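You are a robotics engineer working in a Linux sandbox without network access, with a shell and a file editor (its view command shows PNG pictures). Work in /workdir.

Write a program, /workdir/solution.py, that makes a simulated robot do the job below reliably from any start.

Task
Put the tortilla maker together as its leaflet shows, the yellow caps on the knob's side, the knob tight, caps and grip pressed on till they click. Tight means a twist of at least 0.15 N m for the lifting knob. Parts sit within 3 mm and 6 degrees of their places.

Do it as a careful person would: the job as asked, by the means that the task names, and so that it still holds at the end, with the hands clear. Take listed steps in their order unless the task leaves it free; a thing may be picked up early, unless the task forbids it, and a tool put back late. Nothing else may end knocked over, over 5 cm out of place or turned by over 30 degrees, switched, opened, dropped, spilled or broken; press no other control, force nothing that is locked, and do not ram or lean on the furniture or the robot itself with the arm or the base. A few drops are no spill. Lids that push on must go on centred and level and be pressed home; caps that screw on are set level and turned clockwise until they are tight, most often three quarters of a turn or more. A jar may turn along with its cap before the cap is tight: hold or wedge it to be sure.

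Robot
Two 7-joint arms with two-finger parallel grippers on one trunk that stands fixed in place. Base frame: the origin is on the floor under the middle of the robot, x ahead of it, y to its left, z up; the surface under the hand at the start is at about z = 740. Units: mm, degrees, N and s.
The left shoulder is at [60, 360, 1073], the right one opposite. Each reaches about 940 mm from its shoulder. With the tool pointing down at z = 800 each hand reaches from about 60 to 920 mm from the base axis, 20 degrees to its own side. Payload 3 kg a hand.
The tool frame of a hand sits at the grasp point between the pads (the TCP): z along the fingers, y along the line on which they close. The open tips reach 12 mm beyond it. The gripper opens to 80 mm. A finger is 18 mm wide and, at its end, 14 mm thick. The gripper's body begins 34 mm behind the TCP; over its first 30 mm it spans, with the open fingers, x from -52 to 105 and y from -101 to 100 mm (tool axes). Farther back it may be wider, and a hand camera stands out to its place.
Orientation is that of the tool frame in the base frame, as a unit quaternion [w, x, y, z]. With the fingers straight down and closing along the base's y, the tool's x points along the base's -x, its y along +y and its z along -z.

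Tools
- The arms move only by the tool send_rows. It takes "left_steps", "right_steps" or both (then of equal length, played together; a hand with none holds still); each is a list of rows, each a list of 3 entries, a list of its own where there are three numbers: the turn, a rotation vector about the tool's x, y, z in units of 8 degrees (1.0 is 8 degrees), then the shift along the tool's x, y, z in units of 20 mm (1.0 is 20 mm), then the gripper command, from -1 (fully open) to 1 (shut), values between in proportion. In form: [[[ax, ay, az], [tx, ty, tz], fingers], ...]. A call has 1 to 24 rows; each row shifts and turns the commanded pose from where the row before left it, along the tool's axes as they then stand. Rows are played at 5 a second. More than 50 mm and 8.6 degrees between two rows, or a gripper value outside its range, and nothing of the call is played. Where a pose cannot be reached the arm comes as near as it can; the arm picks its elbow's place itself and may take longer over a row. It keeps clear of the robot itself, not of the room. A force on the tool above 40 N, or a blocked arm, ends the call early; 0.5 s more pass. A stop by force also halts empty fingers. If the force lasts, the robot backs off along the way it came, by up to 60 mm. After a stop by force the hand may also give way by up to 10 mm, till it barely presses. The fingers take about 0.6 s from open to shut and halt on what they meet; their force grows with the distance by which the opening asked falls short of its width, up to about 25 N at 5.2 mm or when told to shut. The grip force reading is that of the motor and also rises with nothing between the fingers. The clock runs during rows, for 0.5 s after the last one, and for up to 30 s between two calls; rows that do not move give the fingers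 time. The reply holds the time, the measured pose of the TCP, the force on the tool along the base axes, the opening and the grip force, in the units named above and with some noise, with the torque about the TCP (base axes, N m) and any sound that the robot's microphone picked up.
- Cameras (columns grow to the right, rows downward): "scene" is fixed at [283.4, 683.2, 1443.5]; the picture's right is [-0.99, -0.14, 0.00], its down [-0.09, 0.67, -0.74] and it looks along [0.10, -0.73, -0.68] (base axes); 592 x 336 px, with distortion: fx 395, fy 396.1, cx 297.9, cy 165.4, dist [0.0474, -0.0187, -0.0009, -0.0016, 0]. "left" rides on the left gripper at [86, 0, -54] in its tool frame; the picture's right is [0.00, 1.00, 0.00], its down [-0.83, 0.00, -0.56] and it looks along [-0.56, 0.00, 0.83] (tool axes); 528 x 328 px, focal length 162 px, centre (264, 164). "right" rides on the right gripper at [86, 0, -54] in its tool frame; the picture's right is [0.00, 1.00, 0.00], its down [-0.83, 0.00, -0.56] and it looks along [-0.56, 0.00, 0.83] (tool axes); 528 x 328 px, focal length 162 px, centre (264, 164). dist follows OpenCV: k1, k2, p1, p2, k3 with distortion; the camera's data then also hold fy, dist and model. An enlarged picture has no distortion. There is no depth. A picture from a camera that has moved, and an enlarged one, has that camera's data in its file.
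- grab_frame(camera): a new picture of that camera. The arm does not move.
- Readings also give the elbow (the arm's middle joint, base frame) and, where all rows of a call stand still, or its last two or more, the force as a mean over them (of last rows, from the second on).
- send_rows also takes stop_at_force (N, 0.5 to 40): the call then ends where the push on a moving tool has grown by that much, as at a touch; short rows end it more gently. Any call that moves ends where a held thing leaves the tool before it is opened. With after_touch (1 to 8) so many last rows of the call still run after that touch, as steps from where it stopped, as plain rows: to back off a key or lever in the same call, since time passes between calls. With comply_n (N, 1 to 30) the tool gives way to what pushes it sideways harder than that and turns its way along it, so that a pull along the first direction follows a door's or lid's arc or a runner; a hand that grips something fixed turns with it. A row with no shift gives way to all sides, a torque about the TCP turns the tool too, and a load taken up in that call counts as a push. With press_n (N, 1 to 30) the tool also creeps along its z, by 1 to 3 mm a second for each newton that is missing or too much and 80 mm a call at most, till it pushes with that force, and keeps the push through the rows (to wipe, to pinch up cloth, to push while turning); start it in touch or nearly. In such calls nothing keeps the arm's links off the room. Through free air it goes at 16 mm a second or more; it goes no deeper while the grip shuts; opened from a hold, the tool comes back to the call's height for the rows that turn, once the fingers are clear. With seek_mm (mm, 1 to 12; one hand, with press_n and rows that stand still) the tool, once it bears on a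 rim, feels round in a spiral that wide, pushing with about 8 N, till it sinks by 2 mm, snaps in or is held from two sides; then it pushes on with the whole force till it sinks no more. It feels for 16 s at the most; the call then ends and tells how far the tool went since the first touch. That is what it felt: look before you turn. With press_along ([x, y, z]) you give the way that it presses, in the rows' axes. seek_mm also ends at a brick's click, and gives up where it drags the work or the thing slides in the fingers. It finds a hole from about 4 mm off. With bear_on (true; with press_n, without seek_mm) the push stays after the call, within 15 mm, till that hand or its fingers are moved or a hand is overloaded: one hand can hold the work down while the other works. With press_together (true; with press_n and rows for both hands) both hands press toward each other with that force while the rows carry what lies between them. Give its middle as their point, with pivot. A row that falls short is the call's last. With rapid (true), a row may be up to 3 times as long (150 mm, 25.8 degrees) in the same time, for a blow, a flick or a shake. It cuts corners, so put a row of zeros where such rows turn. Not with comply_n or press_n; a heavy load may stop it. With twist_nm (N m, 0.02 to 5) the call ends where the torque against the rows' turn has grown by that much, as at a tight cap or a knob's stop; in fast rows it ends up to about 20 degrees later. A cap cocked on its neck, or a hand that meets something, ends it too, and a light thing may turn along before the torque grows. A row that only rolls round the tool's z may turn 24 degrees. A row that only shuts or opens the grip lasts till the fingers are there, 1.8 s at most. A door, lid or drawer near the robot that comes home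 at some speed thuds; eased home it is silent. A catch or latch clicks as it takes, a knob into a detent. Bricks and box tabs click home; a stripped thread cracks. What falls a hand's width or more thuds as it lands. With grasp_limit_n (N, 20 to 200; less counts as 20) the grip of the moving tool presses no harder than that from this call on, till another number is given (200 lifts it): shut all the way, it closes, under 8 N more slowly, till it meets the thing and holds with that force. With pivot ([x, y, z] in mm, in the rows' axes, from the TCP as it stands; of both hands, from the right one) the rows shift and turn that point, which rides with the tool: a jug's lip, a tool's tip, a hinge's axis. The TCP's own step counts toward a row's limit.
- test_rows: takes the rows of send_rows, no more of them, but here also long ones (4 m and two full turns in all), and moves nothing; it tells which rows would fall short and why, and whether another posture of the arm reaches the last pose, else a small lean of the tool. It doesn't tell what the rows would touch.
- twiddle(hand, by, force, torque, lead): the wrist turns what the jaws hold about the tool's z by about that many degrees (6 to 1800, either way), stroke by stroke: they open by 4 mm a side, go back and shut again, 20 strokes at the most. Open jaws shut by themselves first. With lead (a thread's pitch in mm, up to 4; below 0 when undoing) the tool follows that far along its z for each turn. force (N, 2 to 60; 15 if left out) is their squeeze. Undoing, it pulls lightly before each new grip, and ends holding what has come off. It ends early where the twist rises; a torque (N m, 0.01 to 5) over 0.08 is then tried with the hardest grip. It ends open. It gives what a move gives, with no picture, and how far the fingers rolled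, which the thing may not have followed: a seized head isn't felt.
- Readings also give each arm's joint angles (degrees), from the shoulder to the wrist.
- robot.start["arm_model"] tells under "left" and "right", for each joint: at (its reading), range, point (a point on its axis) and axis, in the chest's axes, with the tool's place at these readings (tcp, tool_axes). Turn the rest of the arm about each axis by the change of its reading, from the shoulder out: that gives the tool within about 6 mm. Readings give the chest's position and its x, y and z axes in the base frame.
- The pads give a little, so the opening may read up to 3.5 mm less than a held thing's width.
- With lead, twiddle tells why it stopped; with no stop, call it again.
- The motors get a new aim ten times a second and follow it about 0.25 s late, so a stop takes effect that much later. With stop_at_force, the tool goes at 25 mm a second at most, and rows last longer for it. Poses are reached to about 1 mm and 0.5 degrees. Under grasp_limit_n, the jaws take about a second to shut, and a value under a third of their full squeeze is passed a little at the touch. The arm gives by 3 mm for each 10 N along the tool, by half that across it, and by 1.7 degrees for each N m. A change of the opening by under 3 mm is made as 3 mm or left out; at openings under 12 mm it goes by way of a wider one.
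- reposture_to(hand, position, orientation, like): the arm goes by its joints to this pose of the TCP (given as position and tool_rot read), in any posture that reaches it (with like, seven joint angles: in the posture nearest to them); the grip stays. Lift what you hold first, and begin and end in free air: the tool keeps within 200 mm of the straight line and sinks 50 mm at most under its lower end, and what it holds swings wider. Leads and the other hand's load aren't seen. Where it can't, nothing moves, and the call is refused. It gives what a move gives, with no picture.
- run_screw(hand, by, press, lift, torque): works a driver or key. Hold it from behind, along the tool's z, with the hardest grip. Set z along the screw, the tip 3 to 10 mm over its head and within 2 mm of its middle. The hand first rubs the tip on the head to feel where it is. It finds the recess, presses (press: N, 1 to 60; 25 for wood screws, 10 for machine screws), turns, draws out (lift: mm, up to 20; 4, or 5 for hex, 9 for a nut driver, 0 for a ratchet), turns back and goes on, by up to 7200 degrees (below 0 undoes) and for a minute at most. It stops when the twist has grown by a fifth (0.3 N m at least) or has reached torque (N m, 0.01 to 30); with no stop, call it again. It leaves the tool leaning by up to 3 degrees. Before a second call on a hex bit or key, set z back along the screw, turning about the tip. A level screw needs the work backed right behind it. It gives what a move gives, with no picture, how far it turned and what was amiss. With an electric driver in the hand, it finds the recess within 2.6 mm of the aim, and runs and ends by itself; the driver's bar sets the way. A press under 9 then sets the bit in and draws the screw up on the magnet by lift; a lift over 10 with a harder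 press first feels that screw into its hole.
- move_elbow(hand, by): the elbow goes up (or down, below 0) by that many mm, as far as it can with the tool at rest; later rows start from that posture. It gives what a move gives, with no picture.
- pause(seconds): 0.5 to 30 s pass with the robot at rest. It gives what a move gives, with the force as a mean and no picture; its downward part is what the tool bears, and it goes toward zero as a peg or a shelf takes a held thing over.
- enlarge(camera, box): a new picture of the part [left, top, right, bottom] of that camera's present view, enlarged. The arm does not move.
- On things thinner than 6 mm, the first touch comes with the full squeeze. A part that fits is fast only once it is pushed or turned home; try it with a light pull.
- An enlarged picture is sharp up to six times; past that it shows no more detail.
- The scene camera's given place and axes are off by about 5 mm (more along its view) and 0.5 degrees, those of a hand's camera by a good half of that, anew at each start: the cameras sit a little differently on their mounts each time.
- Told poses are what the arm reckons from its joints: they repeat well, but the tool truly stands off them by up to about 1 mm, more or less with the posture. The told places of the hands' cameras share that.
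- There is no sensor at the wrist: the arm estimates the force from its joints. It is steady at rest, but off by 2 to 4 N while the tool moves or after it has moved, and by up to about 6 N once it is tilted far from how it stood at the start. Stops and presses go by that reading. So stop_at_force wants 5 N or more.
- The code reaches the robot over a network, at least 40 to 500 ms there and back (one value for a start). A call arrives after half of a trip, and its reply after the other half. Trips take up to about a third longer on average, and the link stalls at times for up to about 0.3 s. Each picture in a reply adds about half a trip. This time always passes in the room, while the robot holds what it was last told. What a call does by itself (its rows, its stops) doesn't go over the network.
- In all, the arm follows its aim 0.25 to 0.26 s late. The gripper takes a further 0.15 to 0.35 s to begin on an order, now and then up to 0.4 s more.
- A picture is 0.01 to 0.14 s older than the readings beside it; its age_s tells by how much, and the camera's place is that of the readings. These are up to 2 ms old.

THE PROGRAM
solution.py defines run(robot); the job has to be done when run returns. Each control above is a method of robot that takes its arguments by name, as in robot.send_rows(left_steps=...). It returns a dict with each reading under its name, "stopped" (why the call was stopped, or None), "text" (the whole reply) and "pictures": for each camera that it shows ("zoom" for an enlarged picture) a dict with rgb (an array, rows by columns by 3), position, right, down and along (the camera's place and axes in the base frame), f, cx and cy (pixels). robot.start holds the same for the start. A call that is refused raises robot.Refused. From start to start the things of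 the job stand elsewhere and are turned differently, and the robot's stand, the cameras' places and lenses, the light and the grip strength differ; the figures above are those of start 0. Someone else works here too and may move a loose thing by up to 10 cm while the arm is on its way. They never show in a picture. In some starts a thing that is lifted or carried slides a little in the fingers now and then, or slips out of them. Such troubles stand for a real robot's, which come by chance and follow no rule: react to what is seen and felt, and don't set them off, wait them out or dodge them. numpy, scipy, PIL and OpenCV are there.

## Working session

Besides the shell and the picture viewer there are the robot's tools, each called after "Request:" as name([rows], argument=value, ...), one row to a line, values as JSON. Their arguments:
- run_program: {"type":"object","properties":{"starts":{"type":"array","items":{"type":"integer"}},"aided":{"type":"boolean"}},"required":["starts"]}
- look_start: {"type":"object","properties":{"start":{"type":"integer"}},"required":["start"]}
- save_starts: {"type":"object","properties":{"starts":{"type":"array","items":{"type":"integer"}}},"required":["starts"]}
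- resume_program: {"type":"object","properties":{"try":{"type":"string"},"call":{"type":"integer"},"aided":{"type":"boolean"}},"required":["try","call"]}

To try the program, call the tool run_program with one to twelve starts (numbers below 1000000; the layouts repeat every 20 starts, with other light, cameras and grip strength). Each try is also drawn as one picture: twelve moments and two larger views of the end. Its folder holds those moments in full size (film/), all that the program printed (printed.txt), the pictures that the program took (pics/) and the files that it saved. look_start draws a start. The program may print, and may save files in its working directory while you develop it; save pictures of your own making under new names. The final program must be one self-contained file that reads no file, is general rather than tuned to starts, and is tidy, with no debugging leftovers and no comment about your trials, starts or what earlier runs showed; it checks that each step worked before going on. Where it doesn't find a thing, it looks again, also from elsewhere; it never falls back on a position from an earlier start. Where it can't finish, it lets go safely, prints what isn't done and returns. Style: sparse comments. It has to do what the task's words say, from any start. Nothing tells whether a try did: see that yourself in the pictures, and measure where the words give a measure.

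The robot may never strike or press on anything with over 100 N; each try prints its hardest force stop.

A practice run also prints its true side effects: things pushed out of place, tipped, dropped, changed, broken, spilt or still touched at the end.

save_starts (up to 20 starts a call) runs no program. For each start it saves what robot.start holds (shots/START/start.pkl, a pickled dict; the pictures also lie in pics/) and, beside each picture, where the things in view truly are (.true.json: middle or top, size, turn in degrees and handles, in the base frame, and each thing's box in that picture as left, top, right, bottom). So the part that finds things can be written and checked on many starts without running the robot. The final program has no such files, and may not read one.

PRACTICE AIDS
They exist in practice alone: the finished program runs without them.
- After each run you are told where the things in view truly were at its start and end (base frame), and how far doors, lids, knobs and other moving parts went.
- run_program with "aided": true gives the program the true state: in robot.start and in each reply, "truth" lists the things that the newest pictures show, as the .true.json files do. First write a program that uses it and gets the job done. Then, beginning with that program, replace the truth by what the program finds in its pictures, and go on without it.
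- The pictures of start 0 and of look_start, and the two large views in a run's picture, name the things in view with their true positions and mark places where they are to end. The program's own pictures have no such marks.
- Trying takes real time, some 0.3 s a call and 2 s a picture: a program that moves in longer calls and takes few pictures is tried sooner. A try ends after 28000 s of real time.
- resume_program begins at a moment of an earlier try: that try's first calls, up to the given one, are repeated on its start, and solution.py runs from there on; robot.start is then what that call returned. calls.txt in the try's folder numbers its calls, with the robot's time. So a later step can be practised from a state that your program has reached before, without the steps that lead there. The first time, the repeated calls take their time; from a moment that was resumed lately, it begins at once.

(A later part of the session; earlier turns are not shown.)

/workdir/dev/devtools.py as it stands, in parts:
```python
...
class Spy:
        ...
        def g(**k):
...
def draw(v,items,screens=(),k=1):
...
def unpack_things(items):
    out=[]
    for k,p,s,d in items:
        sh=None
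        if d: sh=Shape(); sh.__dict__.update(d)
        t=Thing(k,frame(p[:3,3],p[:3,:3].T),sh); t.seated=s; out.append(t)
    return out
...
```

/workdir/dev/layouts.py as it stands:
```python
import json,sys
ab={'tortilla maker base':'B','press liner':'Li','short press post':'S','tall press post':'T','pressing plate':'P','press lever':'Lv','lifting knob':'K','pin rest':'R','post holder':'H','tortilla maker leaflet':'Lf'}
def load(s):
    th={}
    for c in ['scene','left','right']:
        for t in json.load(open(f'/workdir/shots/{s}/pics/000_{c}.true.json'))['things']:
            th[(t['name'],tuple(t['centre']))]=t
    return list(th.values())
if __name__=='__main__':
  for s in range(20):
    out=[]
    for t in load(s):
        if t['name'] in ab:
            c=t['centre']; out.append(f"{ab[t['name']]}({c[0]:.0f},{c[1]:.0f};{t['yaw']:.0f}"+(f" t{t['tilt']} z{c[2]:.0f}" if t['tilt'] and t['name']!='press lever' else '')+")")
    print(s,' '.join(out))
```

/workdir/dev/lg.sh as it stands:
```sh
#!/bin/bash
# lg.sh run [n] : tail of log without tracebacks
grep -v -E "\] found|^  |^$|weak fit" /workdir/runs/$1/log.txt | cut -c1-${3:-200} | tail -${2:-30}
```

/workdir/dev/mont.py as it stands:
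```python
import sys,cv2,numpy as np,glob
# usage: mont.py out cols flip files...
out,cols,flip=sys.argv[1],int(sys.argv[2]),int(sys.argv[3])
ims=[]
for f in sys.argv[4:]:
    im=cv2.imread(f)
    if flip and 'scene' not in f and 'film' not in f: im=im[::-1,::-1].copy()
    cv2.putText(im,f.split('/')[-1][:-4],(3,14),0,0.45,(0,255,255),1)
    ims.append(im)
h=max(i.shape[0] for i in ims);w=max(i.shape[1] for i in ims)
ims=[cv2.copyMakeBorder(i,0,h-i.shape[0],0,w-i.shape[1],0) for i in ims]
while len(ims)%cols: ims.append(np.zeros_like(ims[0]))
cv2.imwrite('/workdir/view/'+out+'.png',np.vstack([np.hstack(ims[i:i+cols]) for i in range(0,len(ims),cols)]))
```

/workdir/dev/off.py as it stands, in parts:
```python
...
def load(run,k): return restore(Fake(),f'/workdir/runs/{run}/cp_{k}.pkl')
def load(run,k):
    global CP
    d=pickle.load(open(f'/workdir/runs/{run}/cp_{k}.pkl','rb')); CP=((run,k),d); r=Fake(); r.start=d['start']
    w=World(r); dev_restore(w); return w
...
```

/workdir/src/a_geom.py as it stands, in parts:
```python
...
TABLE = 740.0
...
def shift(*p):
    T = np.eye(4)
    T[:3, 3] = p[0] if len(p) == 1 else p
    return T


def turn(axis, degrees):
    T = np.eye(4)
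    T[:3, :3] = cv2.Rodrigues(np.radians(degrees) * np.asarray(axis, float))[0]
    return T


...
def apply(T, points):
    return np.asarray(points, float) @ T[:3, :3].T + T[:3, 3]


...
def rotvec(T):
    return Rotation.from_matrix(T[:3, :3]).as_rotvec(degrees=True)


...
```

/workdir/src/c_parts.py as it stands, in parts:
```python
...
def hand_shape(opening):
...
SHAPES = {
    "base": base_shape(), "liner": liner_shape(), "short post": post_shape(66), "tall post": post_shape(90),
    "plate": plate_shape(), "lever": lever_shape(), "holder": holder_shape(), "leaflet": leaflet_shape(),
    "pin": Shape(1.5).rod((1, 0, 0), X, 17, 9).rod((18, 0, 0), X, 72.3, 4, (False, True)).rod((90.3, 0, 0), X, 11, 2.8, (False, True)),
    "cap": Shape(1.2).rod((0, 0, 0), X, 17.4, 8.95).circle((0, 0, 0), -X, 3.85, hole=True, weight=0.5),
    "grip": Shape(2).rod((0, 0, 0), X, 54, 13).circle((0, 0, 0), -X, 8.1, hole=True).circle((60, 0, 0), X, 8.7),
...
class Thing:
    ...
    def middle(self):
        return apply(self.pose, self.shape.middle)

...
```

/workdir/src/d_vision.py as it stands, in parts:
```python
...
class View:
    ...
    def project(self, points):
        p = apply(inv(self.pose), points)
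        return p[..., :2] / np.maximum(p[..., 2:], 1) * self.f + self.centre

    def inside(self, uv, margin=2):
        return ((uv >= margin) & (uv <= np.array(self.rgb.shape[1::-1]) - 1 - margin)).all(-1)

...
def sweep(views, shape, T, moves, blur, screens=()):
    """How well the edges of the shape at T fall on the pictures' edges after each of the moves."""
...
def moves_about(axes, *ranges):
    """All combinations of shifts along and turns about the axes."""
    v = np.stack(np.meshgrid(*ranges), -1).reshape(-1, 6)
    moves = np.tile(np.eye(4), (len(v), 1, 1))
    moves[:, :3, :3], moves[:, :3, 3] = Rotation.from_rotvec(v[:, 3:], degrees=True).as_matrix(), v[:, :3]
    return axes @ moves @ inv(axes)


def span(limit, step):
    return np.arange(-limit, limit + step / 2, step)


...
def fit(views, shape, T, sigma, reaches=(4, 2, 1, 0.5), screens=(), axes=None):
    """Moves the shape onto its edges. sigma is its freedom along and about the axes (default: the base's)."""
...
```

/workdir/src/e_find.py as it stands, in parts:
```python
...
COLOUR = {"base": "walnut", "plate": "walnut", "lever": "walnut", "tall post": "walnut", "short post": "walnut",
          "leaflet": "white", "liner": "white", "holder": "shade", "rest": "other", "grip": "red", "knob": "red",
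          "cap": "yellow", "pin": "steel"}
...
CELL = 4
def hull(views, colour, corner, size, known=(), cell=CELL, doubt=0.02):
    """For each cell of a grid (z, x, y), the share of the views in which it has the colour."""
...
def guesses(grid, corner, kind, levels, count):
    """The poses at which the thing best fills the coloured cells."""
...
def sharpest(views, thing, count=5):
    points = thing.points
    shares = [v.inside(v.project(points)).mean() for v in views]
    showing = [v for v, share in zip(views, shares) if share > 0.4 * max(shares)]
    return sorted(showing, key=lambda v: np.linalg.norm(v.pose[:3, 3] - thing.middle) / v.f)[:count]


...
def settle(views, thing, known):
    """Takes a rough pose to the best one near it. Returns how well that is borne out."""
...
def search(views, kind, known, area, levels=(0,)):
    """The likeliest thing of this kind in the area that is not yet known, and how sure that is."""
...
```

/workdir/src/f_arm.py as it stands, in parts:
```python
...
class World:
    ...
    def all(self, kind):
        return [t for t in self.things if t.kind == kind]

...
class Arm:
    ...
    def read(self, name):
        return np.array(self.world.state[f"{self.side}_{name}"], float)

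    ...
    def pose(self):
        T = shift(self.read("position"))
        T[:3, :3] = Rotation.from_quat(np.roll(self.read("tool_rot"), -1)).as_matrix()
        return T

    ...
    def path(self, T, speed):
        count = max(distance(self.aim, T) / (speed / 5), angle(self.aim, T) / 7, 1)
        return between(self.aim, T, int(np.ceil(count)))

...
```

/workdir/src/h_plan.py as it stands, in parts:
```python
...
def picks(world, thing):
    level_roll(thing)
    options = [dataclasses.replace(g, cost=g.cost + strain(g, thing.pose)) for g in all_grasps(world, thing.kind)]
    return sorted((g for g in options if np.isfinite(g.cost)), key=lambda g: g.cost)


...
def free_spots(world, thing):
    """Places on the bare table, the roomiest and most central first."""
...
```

View /workdir/view/out.png

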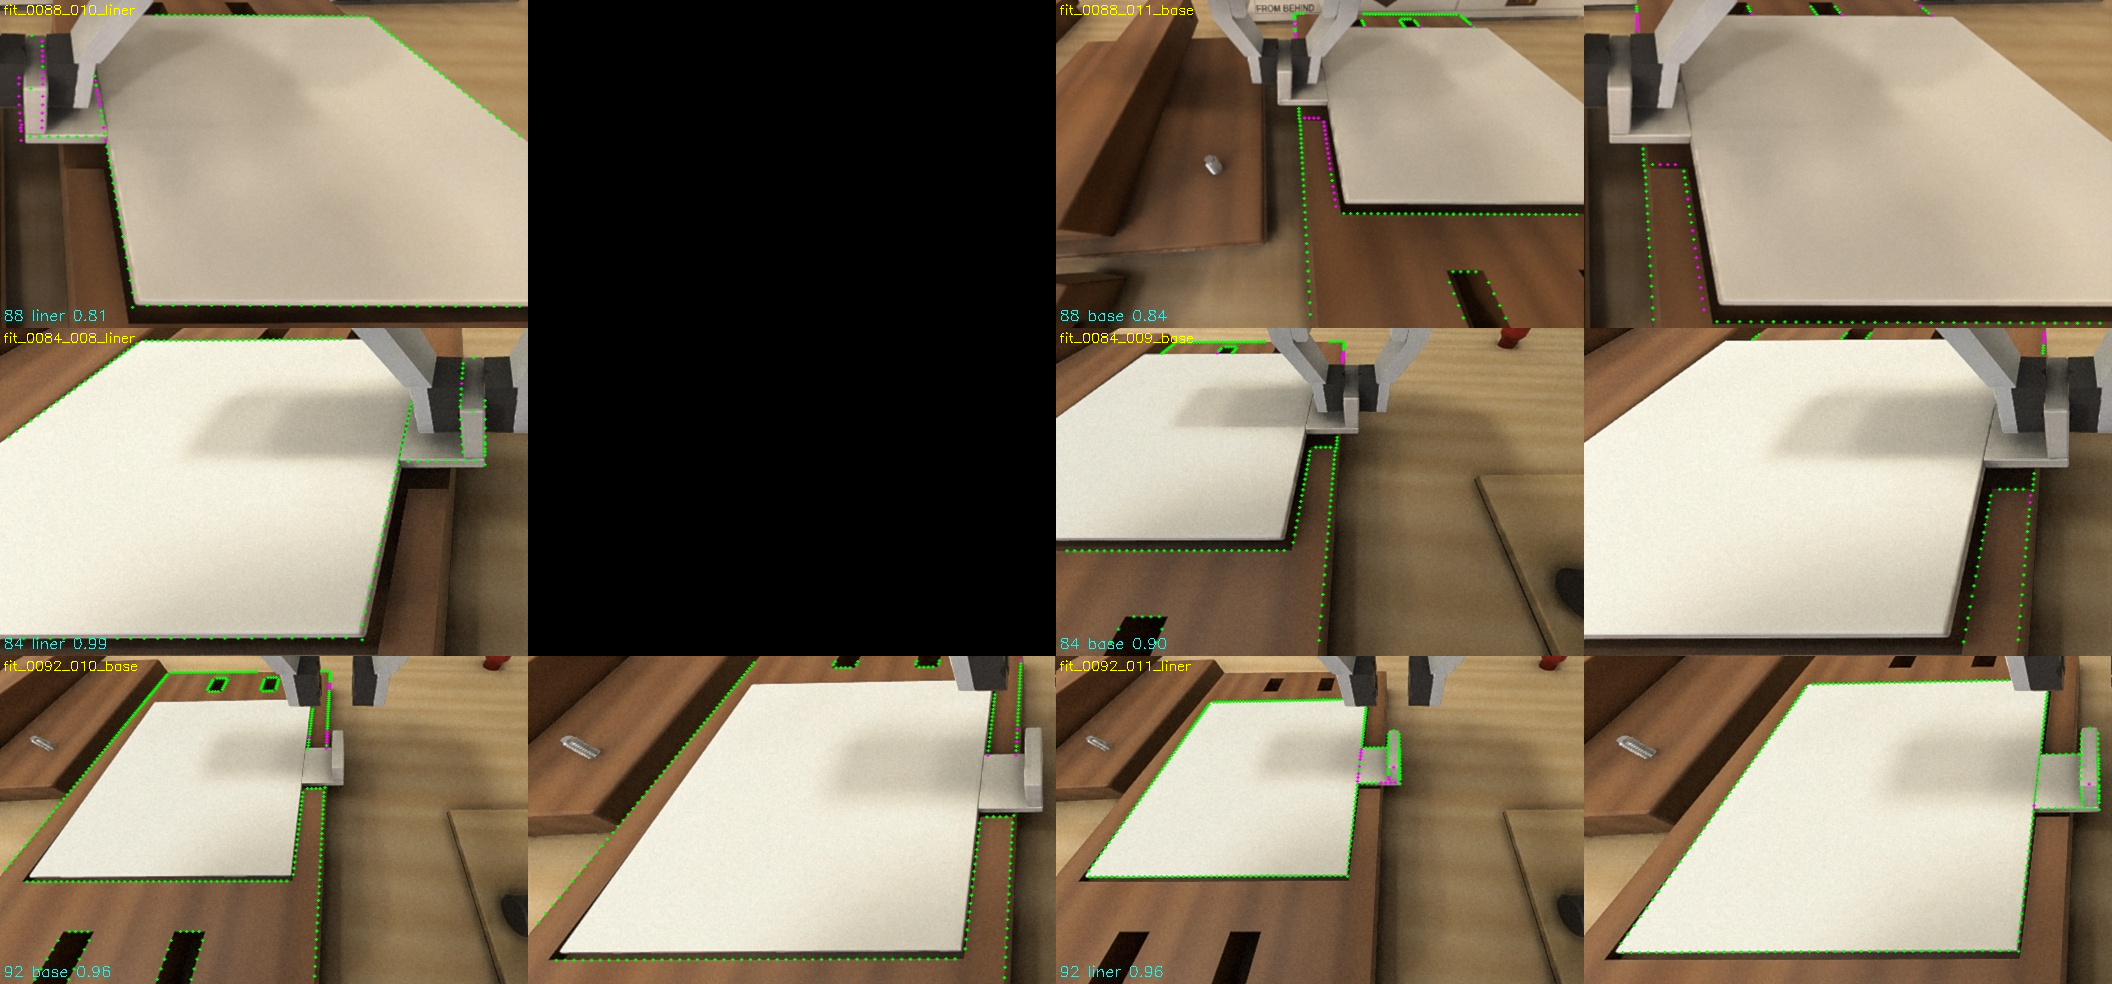

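```bash
cd /workdir && python3 dev/mont.py out 3 0 runs/032_start5/fit_0069_001_liner.jpg runs/032_start5/fit_0075_005_liner.jpg runs/032_start5/fit_0080_006_liner.jpg runs/032_start5/fit_0084_008_liner.jpg runs/032_start5/fit_0088_010_liner.jpg; ls runs/032_start5/pics | sed -n '1,200p' | tr '\n' ' ' | cut -c1-1500; cat runs/032_start5/printed.txt | head -40 | cut -c1-250
```

```text
000_left.json 000_left.png 000_right.json 000_right.png 000_scene.json 000_scene.png 002_zoom.json 002_zoom.png 003_zoom.json 003_zoom.png 004_zoom.json 004_zoom.png 006_zoom.json 006_zoom.png 007_zoom.json 007_zoom.png 010_zoom.json 010_zoom.png 011_zoom.json 011_zoom.png 012_zoom.json 012_zoom.png 014_zoom.json 014_zoom.png 015_zoom.json 015_zoom.png 018_zoom.json 018_zoom.png 019_zoom.json 019_zoom.png 020_zoom.json 020_zoom.png 021_zoom.json 021_zoom.png 025_zoom.json 025_zoom.png 026_zoom.json 026_zoom.png 027_zoom.json 027_zoom.png 028_zoom.json 028_zoom.png 032_zoom.json 032_zoom.png 033_zoom.json 033_zoom.png 034_zoom.json 034_zoom.png 035_zoom.json 035_zoom.png 039_zoom.json 039_zoom.png 040_zoom.json 040_zoom.png 041_zoom.json 041_zoom.png 042_zoom.json 042_zoom.png 047_zoom.json 047_zoom.png 048_zoom.json 048_zoom.png 049_zoom.json 049_zoom.png 050_zoom.json 050_zoom.png 053_zoom.json 053_zoom.png 054_zoom.json 054_zoom.png 055_zoom.json 055_zoom.png 056_zoom.json 056_zoom.png 060_zoom.json 060_zoom.png 061_zoom.json 061_zoom.png 062_zoom.json 062_zoom.png 063_zoom.json 063_zoom.png 066_zoom.json 066_zoom.png 067_zoom.json 067_zoom.png 068_zoom.json 068_zoom.png 069_zoom.json 069_zoom.png 076_zoom.json 076_zoom.png 077_zoom.json 077_zoom.png 084_zoom.json 084_zoom.png 089_zoom.json 089_zoom.png 090_zoom.json 090_zoom.png 094_zoom.json 094_zoom.png 095_zoom.json 095_zoom.png 098_zoom.json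 098_zoom.png 099_zoom.json 099_zoom.png 107_zoom.json 107_zoom.png 108_zoom.js
96 the liner is not in its place
```

View /workdir/view/out.png

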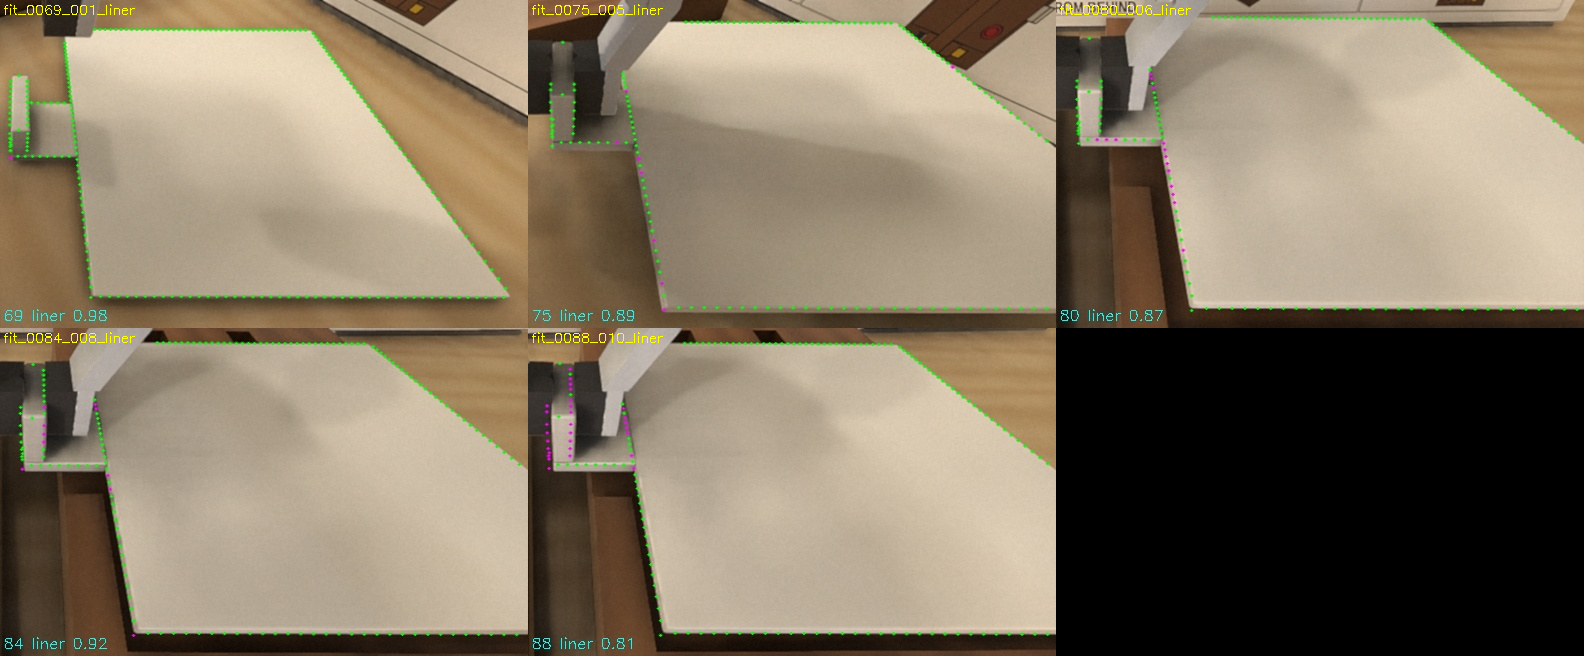

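```bash
cd /workdir && cat > dev/topview.py <<'E'
def topview(w,name='view/out.png',extra=(),k=1.0):
    im=np.full((int(1000*k),int(1300*k),3),255,np.uint8)
    px=lambda p:np.c_[(600-p[:,1])*k,(1150-p[:,0])*k].round().astype(np.int32)
    (x0,y0),(x1,y1)=w.area
    cv2.polylines(im,[px(np.array([(x0,y0),(x1,y0),(x1,y1),(x0,y1)]))],True,(0,0,0))
    for t in list(w.things)+list(extra):
        if t.kind=='wall': continue
        col=(0,0,255) if t in extra else (0,160,0) if t.seated else (160,160,160) if t.kind=='clutter' else (200,0,0)
        for p in t.pieces: cv2.polylines(im,[cv2.convexHull(px(p))],True,col)
        if t.kind!='clutter': cv2.putText(im,t.kind,tuple(int(a) for a in px(t.middle[None])[0]),0,.4,(0,0,0))
    cv2.imwrite(name,im)
E
cat > /tmp/t.py <<'E'
exec(open('dev/off.py').read()); exec(open('dev/topview.py').read())
w=load('032_start0','f122'); topview(w,'/tmp/a.png',k=.7)
t=w.all('liner')[0]; print(t.middle,rotvec(t.pose),w.area, free_spots(w,t))
print([(g.arm.side,rotvec(g.tool),round(g.cost,1)) for g in picks(w,t)][:12])
w=load('032_start18','f613'); topview(w,'/tmp/b.png',k=.7)
t=w.all('lever')[0]; print(t.middle,rotvec(t.pose),w.area, free_spots(w,t))
print([(g.arm.side,rotvec(g.tool),round(g.cost,1)) for g in picks(w,t)][:12])
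E
python3 /tmp/t.py; python3 dev/mont.py out 2 0 /tmp/a.png /tmp/b.png
```

```text
[ 469.51 -318.41  750.5 ] [ -0.     0.   175.85] [[ 242 -520]
 [ 797  520]] [array([ 542., -295.,  740.]), array([ 542., -395.,  740.]), array([ 642., -395.,  740.])]
[]
[752.91 328.98 754.5 ] [-68.43 -69.82 -68.43] [[ 406 -520]
 [ 954  520]] [array([731., 305., 740.])]
[]
```

View /workdir/view/out.png

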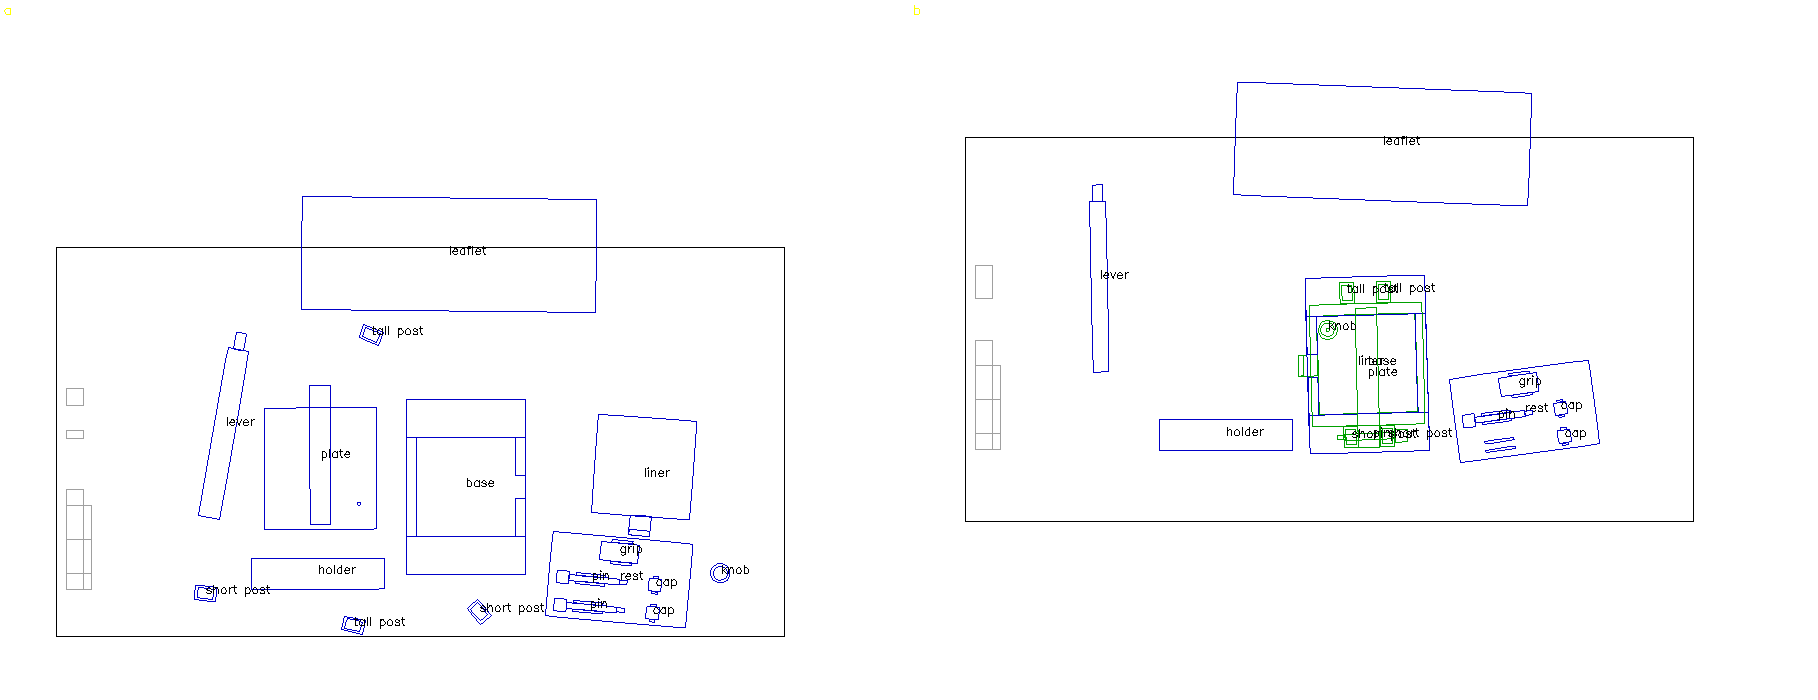

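```bash
cd /workdir && python3 dev/mont.py out 4 0 runs/032_start0/fit_0069* $(ls runs/032_start18/fit_* | tail -4); grep -E "found.*(lever|liner)" runs/032_start0/log.txt runs/032_start18/log.txt; dev/lg.sh 032_start18 10; ls runs/032_start18/film
```

```text
runs/032_start0/log.txt:[64 37s r46] found ['liner'] liner [ 484.56 -306.86  749.36] 0.94
runs/032_start0/log.txt:[64 37s r67] found ['lever'] lever [543.16 278.89 749.8 ] 0.97
runs/032_start18/log.txt:[64 38s r41] found ['liner'] liner [ 741.05 -256.88  749.88] 0.84
runs/032_start18/log.txt:[64 38s r62] found ['lever'] lever [697.85 288.41 750.55] 0.92
runs/032_start18/log.txt:[613 671s r1026] found ['lever'] lever [752.91 328.98 753.38] 0.48
[546 611s r941] closed 29.90 22.9 [-1.5 -0.7  1.7]
[555 619s r954] true_up plate 0.96 [0.41 0.47 0.  ] [-0.18  0.26  0.  ]
[555 619s r954] CHECKPOINT 11
[555 619s r954] take lever left [697.85 288.41 750.5 ] 2.88 [127.28 127.28  -0.  ]
[560 630s r963] gone ['lever']
[560 630s r963] FAILED Failed('something has been moved') 
[560 630s r963] CHECKPOINT f560
[613 671s r1023] follow_base 0.56 2.16 0.21
[613 671s r1026] FAILED Failed('no way to bring the lever to its place') 
[613 671s r1026] CHECKPOINT f613
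00_0s.png
01_24s.png
02_75s.png
03_108s.png
04_137s.png
05_172s.png
06_219s.png
07_282s.png
08_348s.png
09_457s.png
10_563s.png
11_671s.png
```

View /workdir/view/out.png

```text
read_image /workdir/view/out.png failed: ret.returncode=1, ret.stderr=b'convert: the picture is 4224x656 pixels; each side may be at most 4096\n'
```

```bash
cd /workdir && python3 dev/mont.py out 3 0 runs/032_start0/fit_0069* runs/032_start18/film/11*; cat dev/sv.py dev/common.py | head -60
```

```text
from common import *
import layouts
def survey(s):
    f=sorted(glob.glob(f'/workdir/runs/*_start{s}/survey.pkl'))[-1]
    S=pickle.load(open(f,'rb')); views=[]; th={}
    for d in S:
        pl=d['screens'][6]; R=pl[:3,:3].T; tool=np.eye(4); tool[:3,:3]=R; tool[:3,3]=R@(-pl[:3,3]-np.array([20,101,-34]))
        v=View(d['pic'],d['pose'],Thing('hand',tool,hand_shape(26))); v.side=d['side']; views.append(v)
        t=d.get('truth') or []
        if isinstance(t,dict): t=[x for l in t.values() for x in (l if isinstance(l,list) else l.get('things',[]))]
        for x in t: th[(x['name'],tuple(np.round(np.array(x['centre'])/12)))]=x
    for h in HANDS:
        vs=[v for v in views if v.side==h]; t=table_tint(vs)
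        for v in vs: v.tint=t
    return views,(list(th.values()) or layouts.load(s%20))
KIND={'tortilla maker base':'base','press liner':'liner','short press post':'short post','tall press post':'tall post','pressing plate':'plate','press lever':'lever','lifting knob':'knob','pin rest':'rest','post holder':'holder','hinge pin':'pin','pin cap':'cap','lever grip':'grip'}
def true_things(truth):
    out=[]
    for t in truth:
        k=KIND.get(t['name'])
        if not k: continue
        yaw=t['yaw']-(90 if k in('pin','cap','grip') else 0)
        sk=SHAPES[k].skin; mid=(sk.min(0)+sk.max(0))/2
        if k=='grip': mid=np.array([30,0,0])
        if k=='knob': mid=np.array([0,0,14])
        th=Thing(k,shift(t['centre'])@turn(Z,yaw)@shift(-mid)); th.tilt=t['tilt']; th.centre=np.array(t['centre']); out.append(th)
    return out
import glob,pickle,sys,json,os
sys.path.insert(0,'/workdir/dev')
exec(''.join(open(f).read() for f in sorted(glob.glob('/workdir/src/*.py'))))
np.set_printoptions(precision=2,suppress=True,linewidth=200)
def toolpose(st,h):
    q=st[h+'_tool_rot']; T=shift(st[h+'_position']); T[:3,:3]=Rotation.from_quat([*q[1:],q[0]]).as_matrix(); return T
def draw(v,items,screens=(),k=1):
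    im=cv2.resize(v.rgb[:,:,::-1],None,fx=k,fy=k).copy()
    for shape,T in items:
        t=v.trace(shape,T,0.9,screens)
        if not t: continue
        uv=(v.project(apply(T,t['points']))+0.5)*k-0.5
        ok=(np.abs(t['offset'])<np.maximum(0.6/t['size'],1))&(t['sure']>0.3)
        for p,o in zip(uv,ok): cv2.circle(im,tuple(int(round(a*16)) for a in p),16,(0,255,0) if o else (255,0,255),-1,cv2.LINE_AA,4)
    return im[::-1,::-1].copy()
def sheet(ims,name='a',cols=3):
    ims=list(ims)
    while len(ims)%cols: ims.append(np.zeros_like(ims[0]))
    cv2.imwrite(f'/workdir/view/{name}.png',np.vstack([np.hstack(ims[i:i+cols]) for i in range(0,len(ims),cols)]))
```

View /workdir/view/out.png

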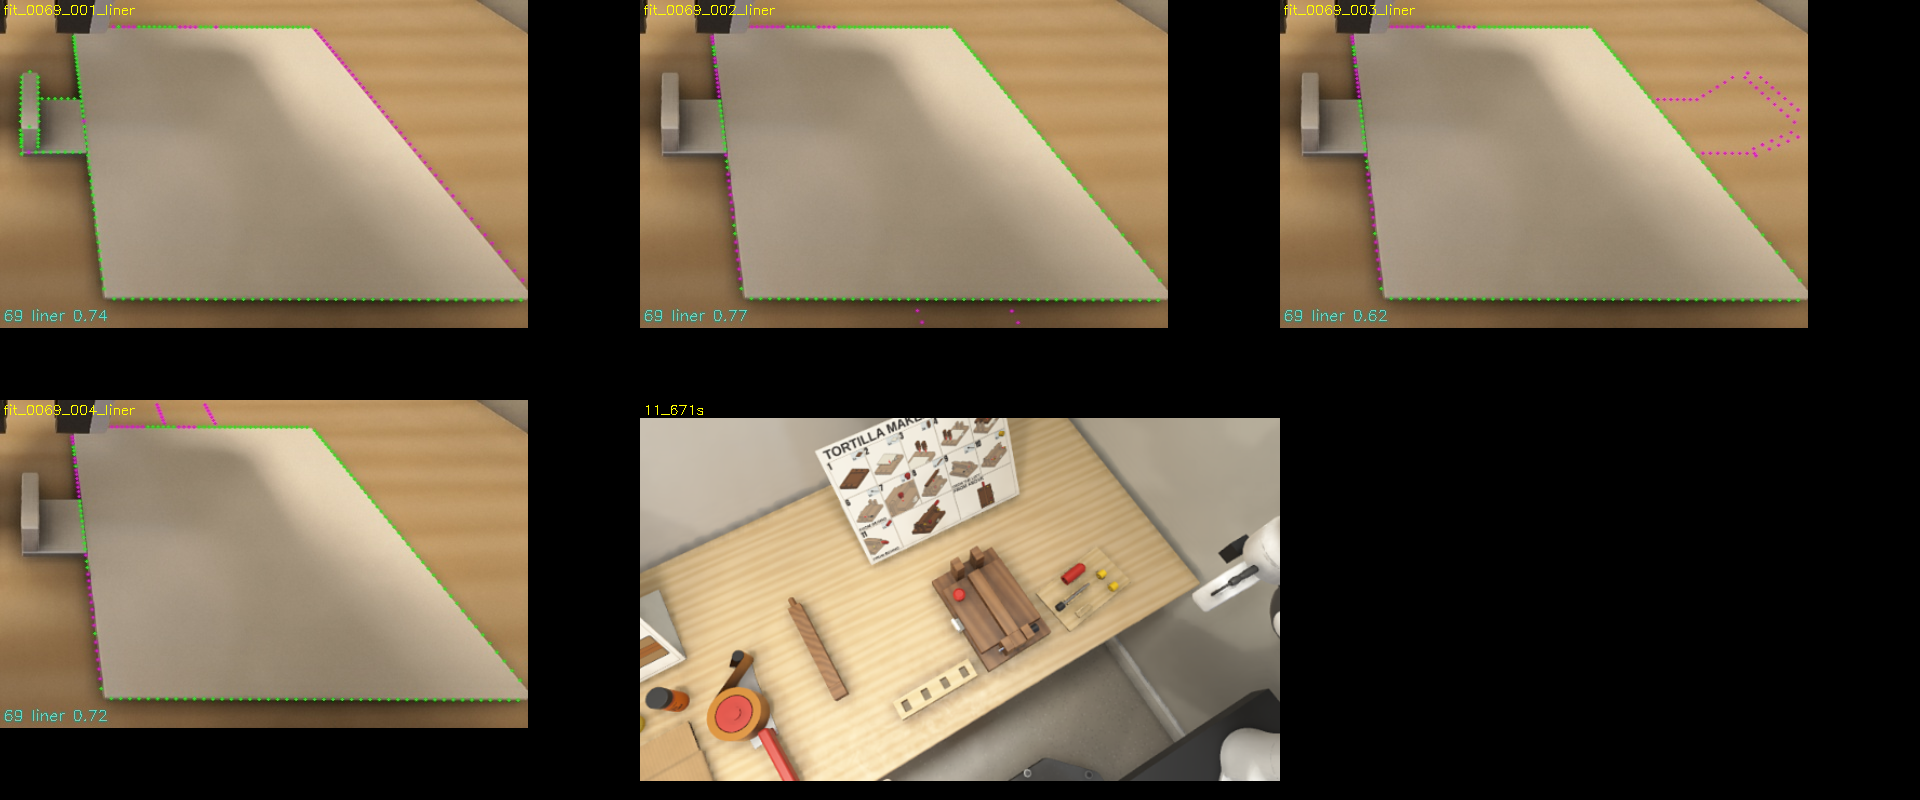

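```bash
cd /workdir && cat >> dev/off.py <<'E'
exec(open('/workdir/dev/topview.py').read())
def load_views(path):
    d=pickle.load(open(path,'rb')); out=[]
    for p in d['views']:
        v=View(dict(rgb=cv2.imdecode(p['png'],1),f=p['f'],cx=p['c'][0],cy=p['c'][1]),p['pose'],Thing('hand',p['tool'],hand_shape(p['gap']))); v.tint=p['tint']; out.append(v)
    return out,unpack_things(d['things']),d['area']
def sheet(ims,cols=3,name='out'):
    ims=list(ims)
    while len(ims)%cols: ims.append(np.zeros_like(ims[0]))
    cv2.imwrite(f'/workdir/view/{name}.png',np.vstack([np.hstack(ims[i:i+cols]) for i in range(0,len(ims),cols)]))
E
cat > /tmp/t.py <<'E'
exec(open('dev/off.py').read())
views,things,area=load_views('runs/032_start18/views_613.pkl')
kind='lever'
corner = np.r_[area[0], TABLE + CELL / 2]
grid = hull(views, COLOUR[kind], corner, (np.r_[area[1] - area[0], 52] // CELL).astype(int).tolist(), things)
ims=[]
for f,T in guesses(grid,corner,kind,(0,),12):
    t=Thing(kind,T); s=settle(views,t,things); print(round(f,2),apply(T,t.shape.middle),rotvec(T),round(s,2),t.middle)
t,s=search(views,kind,things,area)
sheet([draw(v,[(t.shape,t.pose)]) for v in sharpest(views,t)]+[cv2.resize(cv2.cvtColor((grid[2]*255).astype(np.uint8),cv2.COLOR_GRAY2BGR),(528,328))])
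E
python3 /tmp/t.py
```

```text
0.75 [728.18 336.08 751.  ] [ 0.  0. 92.] 0.0 [730.97 343.12 740.67]
0.74 [744.18 336.08 751.  ] [ 0.  0. 92.] 0.0 [731.08 342.33 741.38]
0.71 [747.82 336.08 751.  ] [ -0.  -0. -92.] 0.0 [754.56 344.19 740.11]
0.69 [763.82 335.92 751.  ] [  0.   0. -88.] 0.0 [753.96 344.44 739.86]
0.67 [728.18 336.08 755.  ] [-70.75  68.32  70.75] 0.41 [729.12 328.7  753.03]
0.64 [747.82 336.08 755.  ] [ 70.75  68.32 -70.75] 0.48 [752.91 328.98 753.38]
0.63 [763.82 336.08 755.  ] [ 70.75  68.32 -70.75] 0.48 [753.11 328.99 753.38]
```

View /workdir/view/out.png

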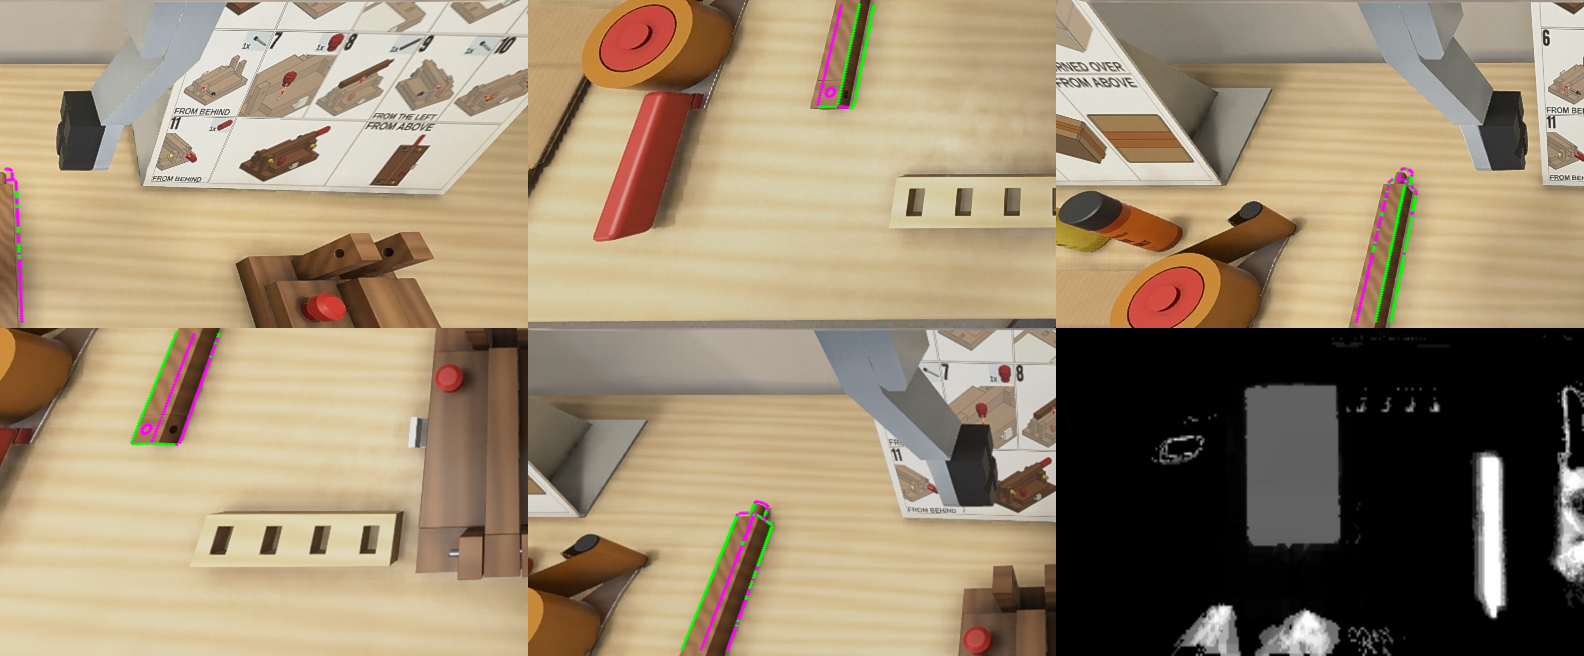

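```bash
cd /workdir && cat > /tmp/t.py <<'E'
exec(open('dev/off.py').read())
views,things,area=load_views('runs/032_start18/views_613.pkl')
t=Thing('lever',shift(747.82,336.08,751)@turn(Z,-92)@shift(-SHAPES['lever'].middle))
vs=sharpest(views,t); shape=t.shape
moves = moves_about(shift(t.middle), span(15,3), span(15,3), 0, 0, 0, span(2, 2))
s=sweep(vs, shape, t.pose, moves, 1.5)
for k in np.argsort(-s)[:6]:
    T=moves[k]@t.pose; U,sc=fit(vs, shape, T, (6, 6, 1, 0.3, 0.3, 6), (4, 2, 1.2)); print(s[k],apply(T,shape.middle),rotvec(T),apply(U,shape.middle),rotvec(U),sc)
T=shift(752,336,750)@turn(Z,-89)@shift(-SHAPES['lever'].middle);U,sc=fit(vs, shape, T, (6, 6, 1, 0.3, 0.3, 6), (4, 2, 1.2)); print(apply(U,shape.middle),rotvec(U),sc)
import sys; sys.path.insert(0,'dev'); import layouts
for s in (18,0,8):
  for x in layouts.load(s):
    if not any(k in x['name'] for k in ('post','pin','press','tortilla maker base','lever','knob')): print(s,x['name'],np.round(x['centre']),np.round(x['size']),round(x['yaw']))
E
python3 /tmp/t.py
```

```text
0.44715688571815576 [750.82 333.08 751.  ] [ -0.  -0. -90.] [753.5  335.54 747.86] [  0.19   0.03 -89.06] 0.604205242196131
0.4450191680476884 [753.82 333.08 751.  ] [ -0.  -0. -90.] [753.84 335.7  747.74] [  0.04   0.18 -88.81] 0.6048274928410383
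0.42853871728241383 [750.82 336.08 751.  ] [ -0.  -0. -90.] [751.43 336.51 751.89] [  0.03   0.25 -88.7 ] 0.5826366808416054
0.4231929936364871 [753.82 336.08 751.  ] [ -0.  -0. -90.] [751.92 336.65 751.62] [  0.07   0.2  -88.77] 0.5809007614536857
0.4217654537061244 [747.82 333.08 751.  ] [ -0.  -0. -90.] [751.91 334.77 748.52] [  0.43  -0.28 -89.46] 0.5475414029763368
0.41215825748765844 [756.82 333.08 751.  ] [ -0.  -0. -90.] [753.8  335.14 748.22] [  0.04   0.12 -88.86] 0.6159277369529759
[754.58 342.56 741.66] [  0.54   0.02 -89.27] 0.8162823053946988
```

```bash
cd /workdir && cat > /tmp/t.py <<'E'
exec(open('dev/off.py').read())
for f in ('views_64','views_613'):
  views,things,area=load_views(f'runs/032_start18/{f}.pkl')
  w=load('032_start18',11)
  T=shift(752,336,750.5)@turn(Z,-89)@shift(-SHAPES['lever'].middle)
  for t in [Thing('lever',T) if '613' in f else w.all('lever')[0],w.all('holder')[0]]:
    for i,v in enumerate(views):
        if v.inside(v.project(t.points)).mean()>.3:
            U,sc=fit([v], t.shape, t.pose, (6, 6, 0, 0,0, 6), (6,4, 2, 1.2)); print(f,t.kind,i,v.pose[:3,3].round(),apply(U,t.shape.middle),round(rotvec(U)[2],1),round(sc,2))
E
python3 /tmp/t.py; cat dev/layouts.py | head -20; ls shots/18 shots/18/pics
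```

```text
views_64 lever 1 [ 326.  369. 1133.] [696.51 288.23 750.5 ] -89.9 0.84
views_64 lever 7 [ 326.  110. 1133.] [697.43 287.81 750.5 ] -90.0 0.9
views_64 lever 10 [ 626.  110. 1133.] [698.03 288.44 750.5 ] -90.0 0.95
views_64 lever 11 [ 626.  110. 1133.] [697.59 288.39 750.5 ] -90.0 0.99
views_64 lever 12 [ 626.  370. 1133.] [697.79 288.39 750.5 ] -90.0 0.93
views_64 lever 13 [ 626.  370. 1133.] [696.78 288.26 750.5 ] -89.8 0.98
views_64 lever 19 [ 330. -370. 1130.] [699.6  282.08 750.5 ] -90.0 0.76
views_64 lever 23 [ 330. -109. 1130.] [698.89 283.87 750.5 ] -90.1 0.94
views_64 lever 26 [ 630. -110. 1130.] [700.34 284.58 750.5 ] -90.2 0.97
views_64 lever 27 [ 630. -110. 1130.] [698.97 284.45 750.5 ] -90.0 0.97
views_64 holder 1 [ 326.  369. 1133.] [528.07 148.7  750.  ] 90.0 0.94
views_64 holder 5 [ 326.  110. 1133.] [528.47 148.58 750.  ] 90.0 1.0
views_64 holder 7 [ 326.  110. 1133.] [528.5  147.79 750.  ] 89.7 0.93
views_64 holder 8 [ 626.  110. 1133.] [530.01 148.74 750.  ] 90.0 1.0
views_64 holder 10 [ 626.  110. 1133.] [529.94 148.25 750.  ] 90.0 0.99
views_64 holder 12 [ 626.  370. 1133.] [529.51 149.05 750.  ] 90.0 0.98
views_64 holder 19 [ 330. -370. 1130.] [530.78 143.6  750.  ] 89.8 0.95
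views_64 holder 23 [ 330. -109. 1130.] [530.17 145.15 750.  ] 89.8 0.97
views_64 holder 26 [ 630. -110. 1130.] [531.59 145.98 750.  ] 89.8 0.92
views_64 holder 30 [ 630. -370. 1130.] [531.9  144.34 750.  ] 90.2 0.99
views_613 lever 1 [ 296.  340. 1133.] [749.95 336.59 750.5 ] -88.6 1.0
views_613 lever 7 [ 296.   80. 1133.] [751.25 336.3  750.5 ] -88.9 0.92
views_613 lever 10 [ 596.   80. 1133.] [751.55 337.38 750.5 ] -88.8 0.97
views_613 lever 11 [ 596.   80. 1133.] [751.38 337.37 750.5 ] -88.8 1.0
views_613 lever 13 [ 596.  340. 1133.] [750.93 336.21 750.5 ] -88.6 1.0
views_613 lever 19 [ 300. -340. 1129.] [752.92 329.9  750.5 ] -88.8 0.95
views_613 lever 23 [ 301.  -79. 1130.] [752.74 332.39 750.5 ] -88.8 0.96
views_613 lever 26 [ 601.  -79. 1130.] [753.62 332.56 750.5 ] -89.0 1.0
views_613 lever 27 [ 601.  -79. 1130.] [752.61 332.56 750.5 ] -88.9 0.98
views_613 lever 31 [ 600. -340. 1131.] [752.96 331.73 750.5 ] -89.3 0.91
views_613 holder 1 [ 296.  340. 1133.] [527.95 148.75 750.  ] 90.0 0.98
views_613 holder 7 [ 296.   80. 1133.] [528.61 147.76 750.  ] 89.8 0.97
views_613 holder 10 [ 596.   80. 1133.] [529.73 148.33 750.  ] 90.1 0.98
views_613 holder 12 [ 596.  340. 1133.] [529.65 148.42 750.  ] 90.1 0.99
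views_613 holder 19 [ 300. -340. 1129.] [530.17 143.3  750.  ] 89.8 0.9
views_613 holder 23 [ 301.  -79. 1130.] [529.87 145.06 750.  ] 89.9 0.94
views_613 holder 26 [ 601.  -79. 1130.] [531.36 145.57 750.  ] 90.0 0.95
views_613 holder 30 [ 600. -340. 1131.] [531.97 144.38 750.  ] 90.2 0.95
import json,sys
ab={'tortilla maker base':'B','press liner':'Li','short press post':'S','tall press post':'T','pressing plate':'P','press lever':'Lv','lifting knob':'K','pin rest':'R','post holder':'H','tortilla maker leaflet':'Lf'}
def load(s):
    th={}
    for c in ['scene','left','right']:
        for t in json.load(open(f'/workdir/shots/{s}/pics/000_{c}.true.json'))['things']:
            th[(t['name'],tuple(t['centre']))]=t
    return list(th.values())
if __name__=='__main__':
  for s in range(20):
    out=[]
    for t in load(s):
        if t['name'] in ab:
            c=t['centre']; out.append(f"{ab[t['name']]}({c[0]:.0f},{c[1]:.0f};{t['yaw']:.0f}"+(f" t{t['tilt']} z{c[2]:.0f}" if t['tilt'] and t['name']!='press lever' else '')+")")
    print(s,' '.join(out))
shots/18:
pics
start.pkl

shots/18/pics:
000_left.json
000_left.png
000_left.true.json
000_right.json
000_right.png
000_right.true.json
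000_scene.json
000_scene.png
000_scene.true.json
```

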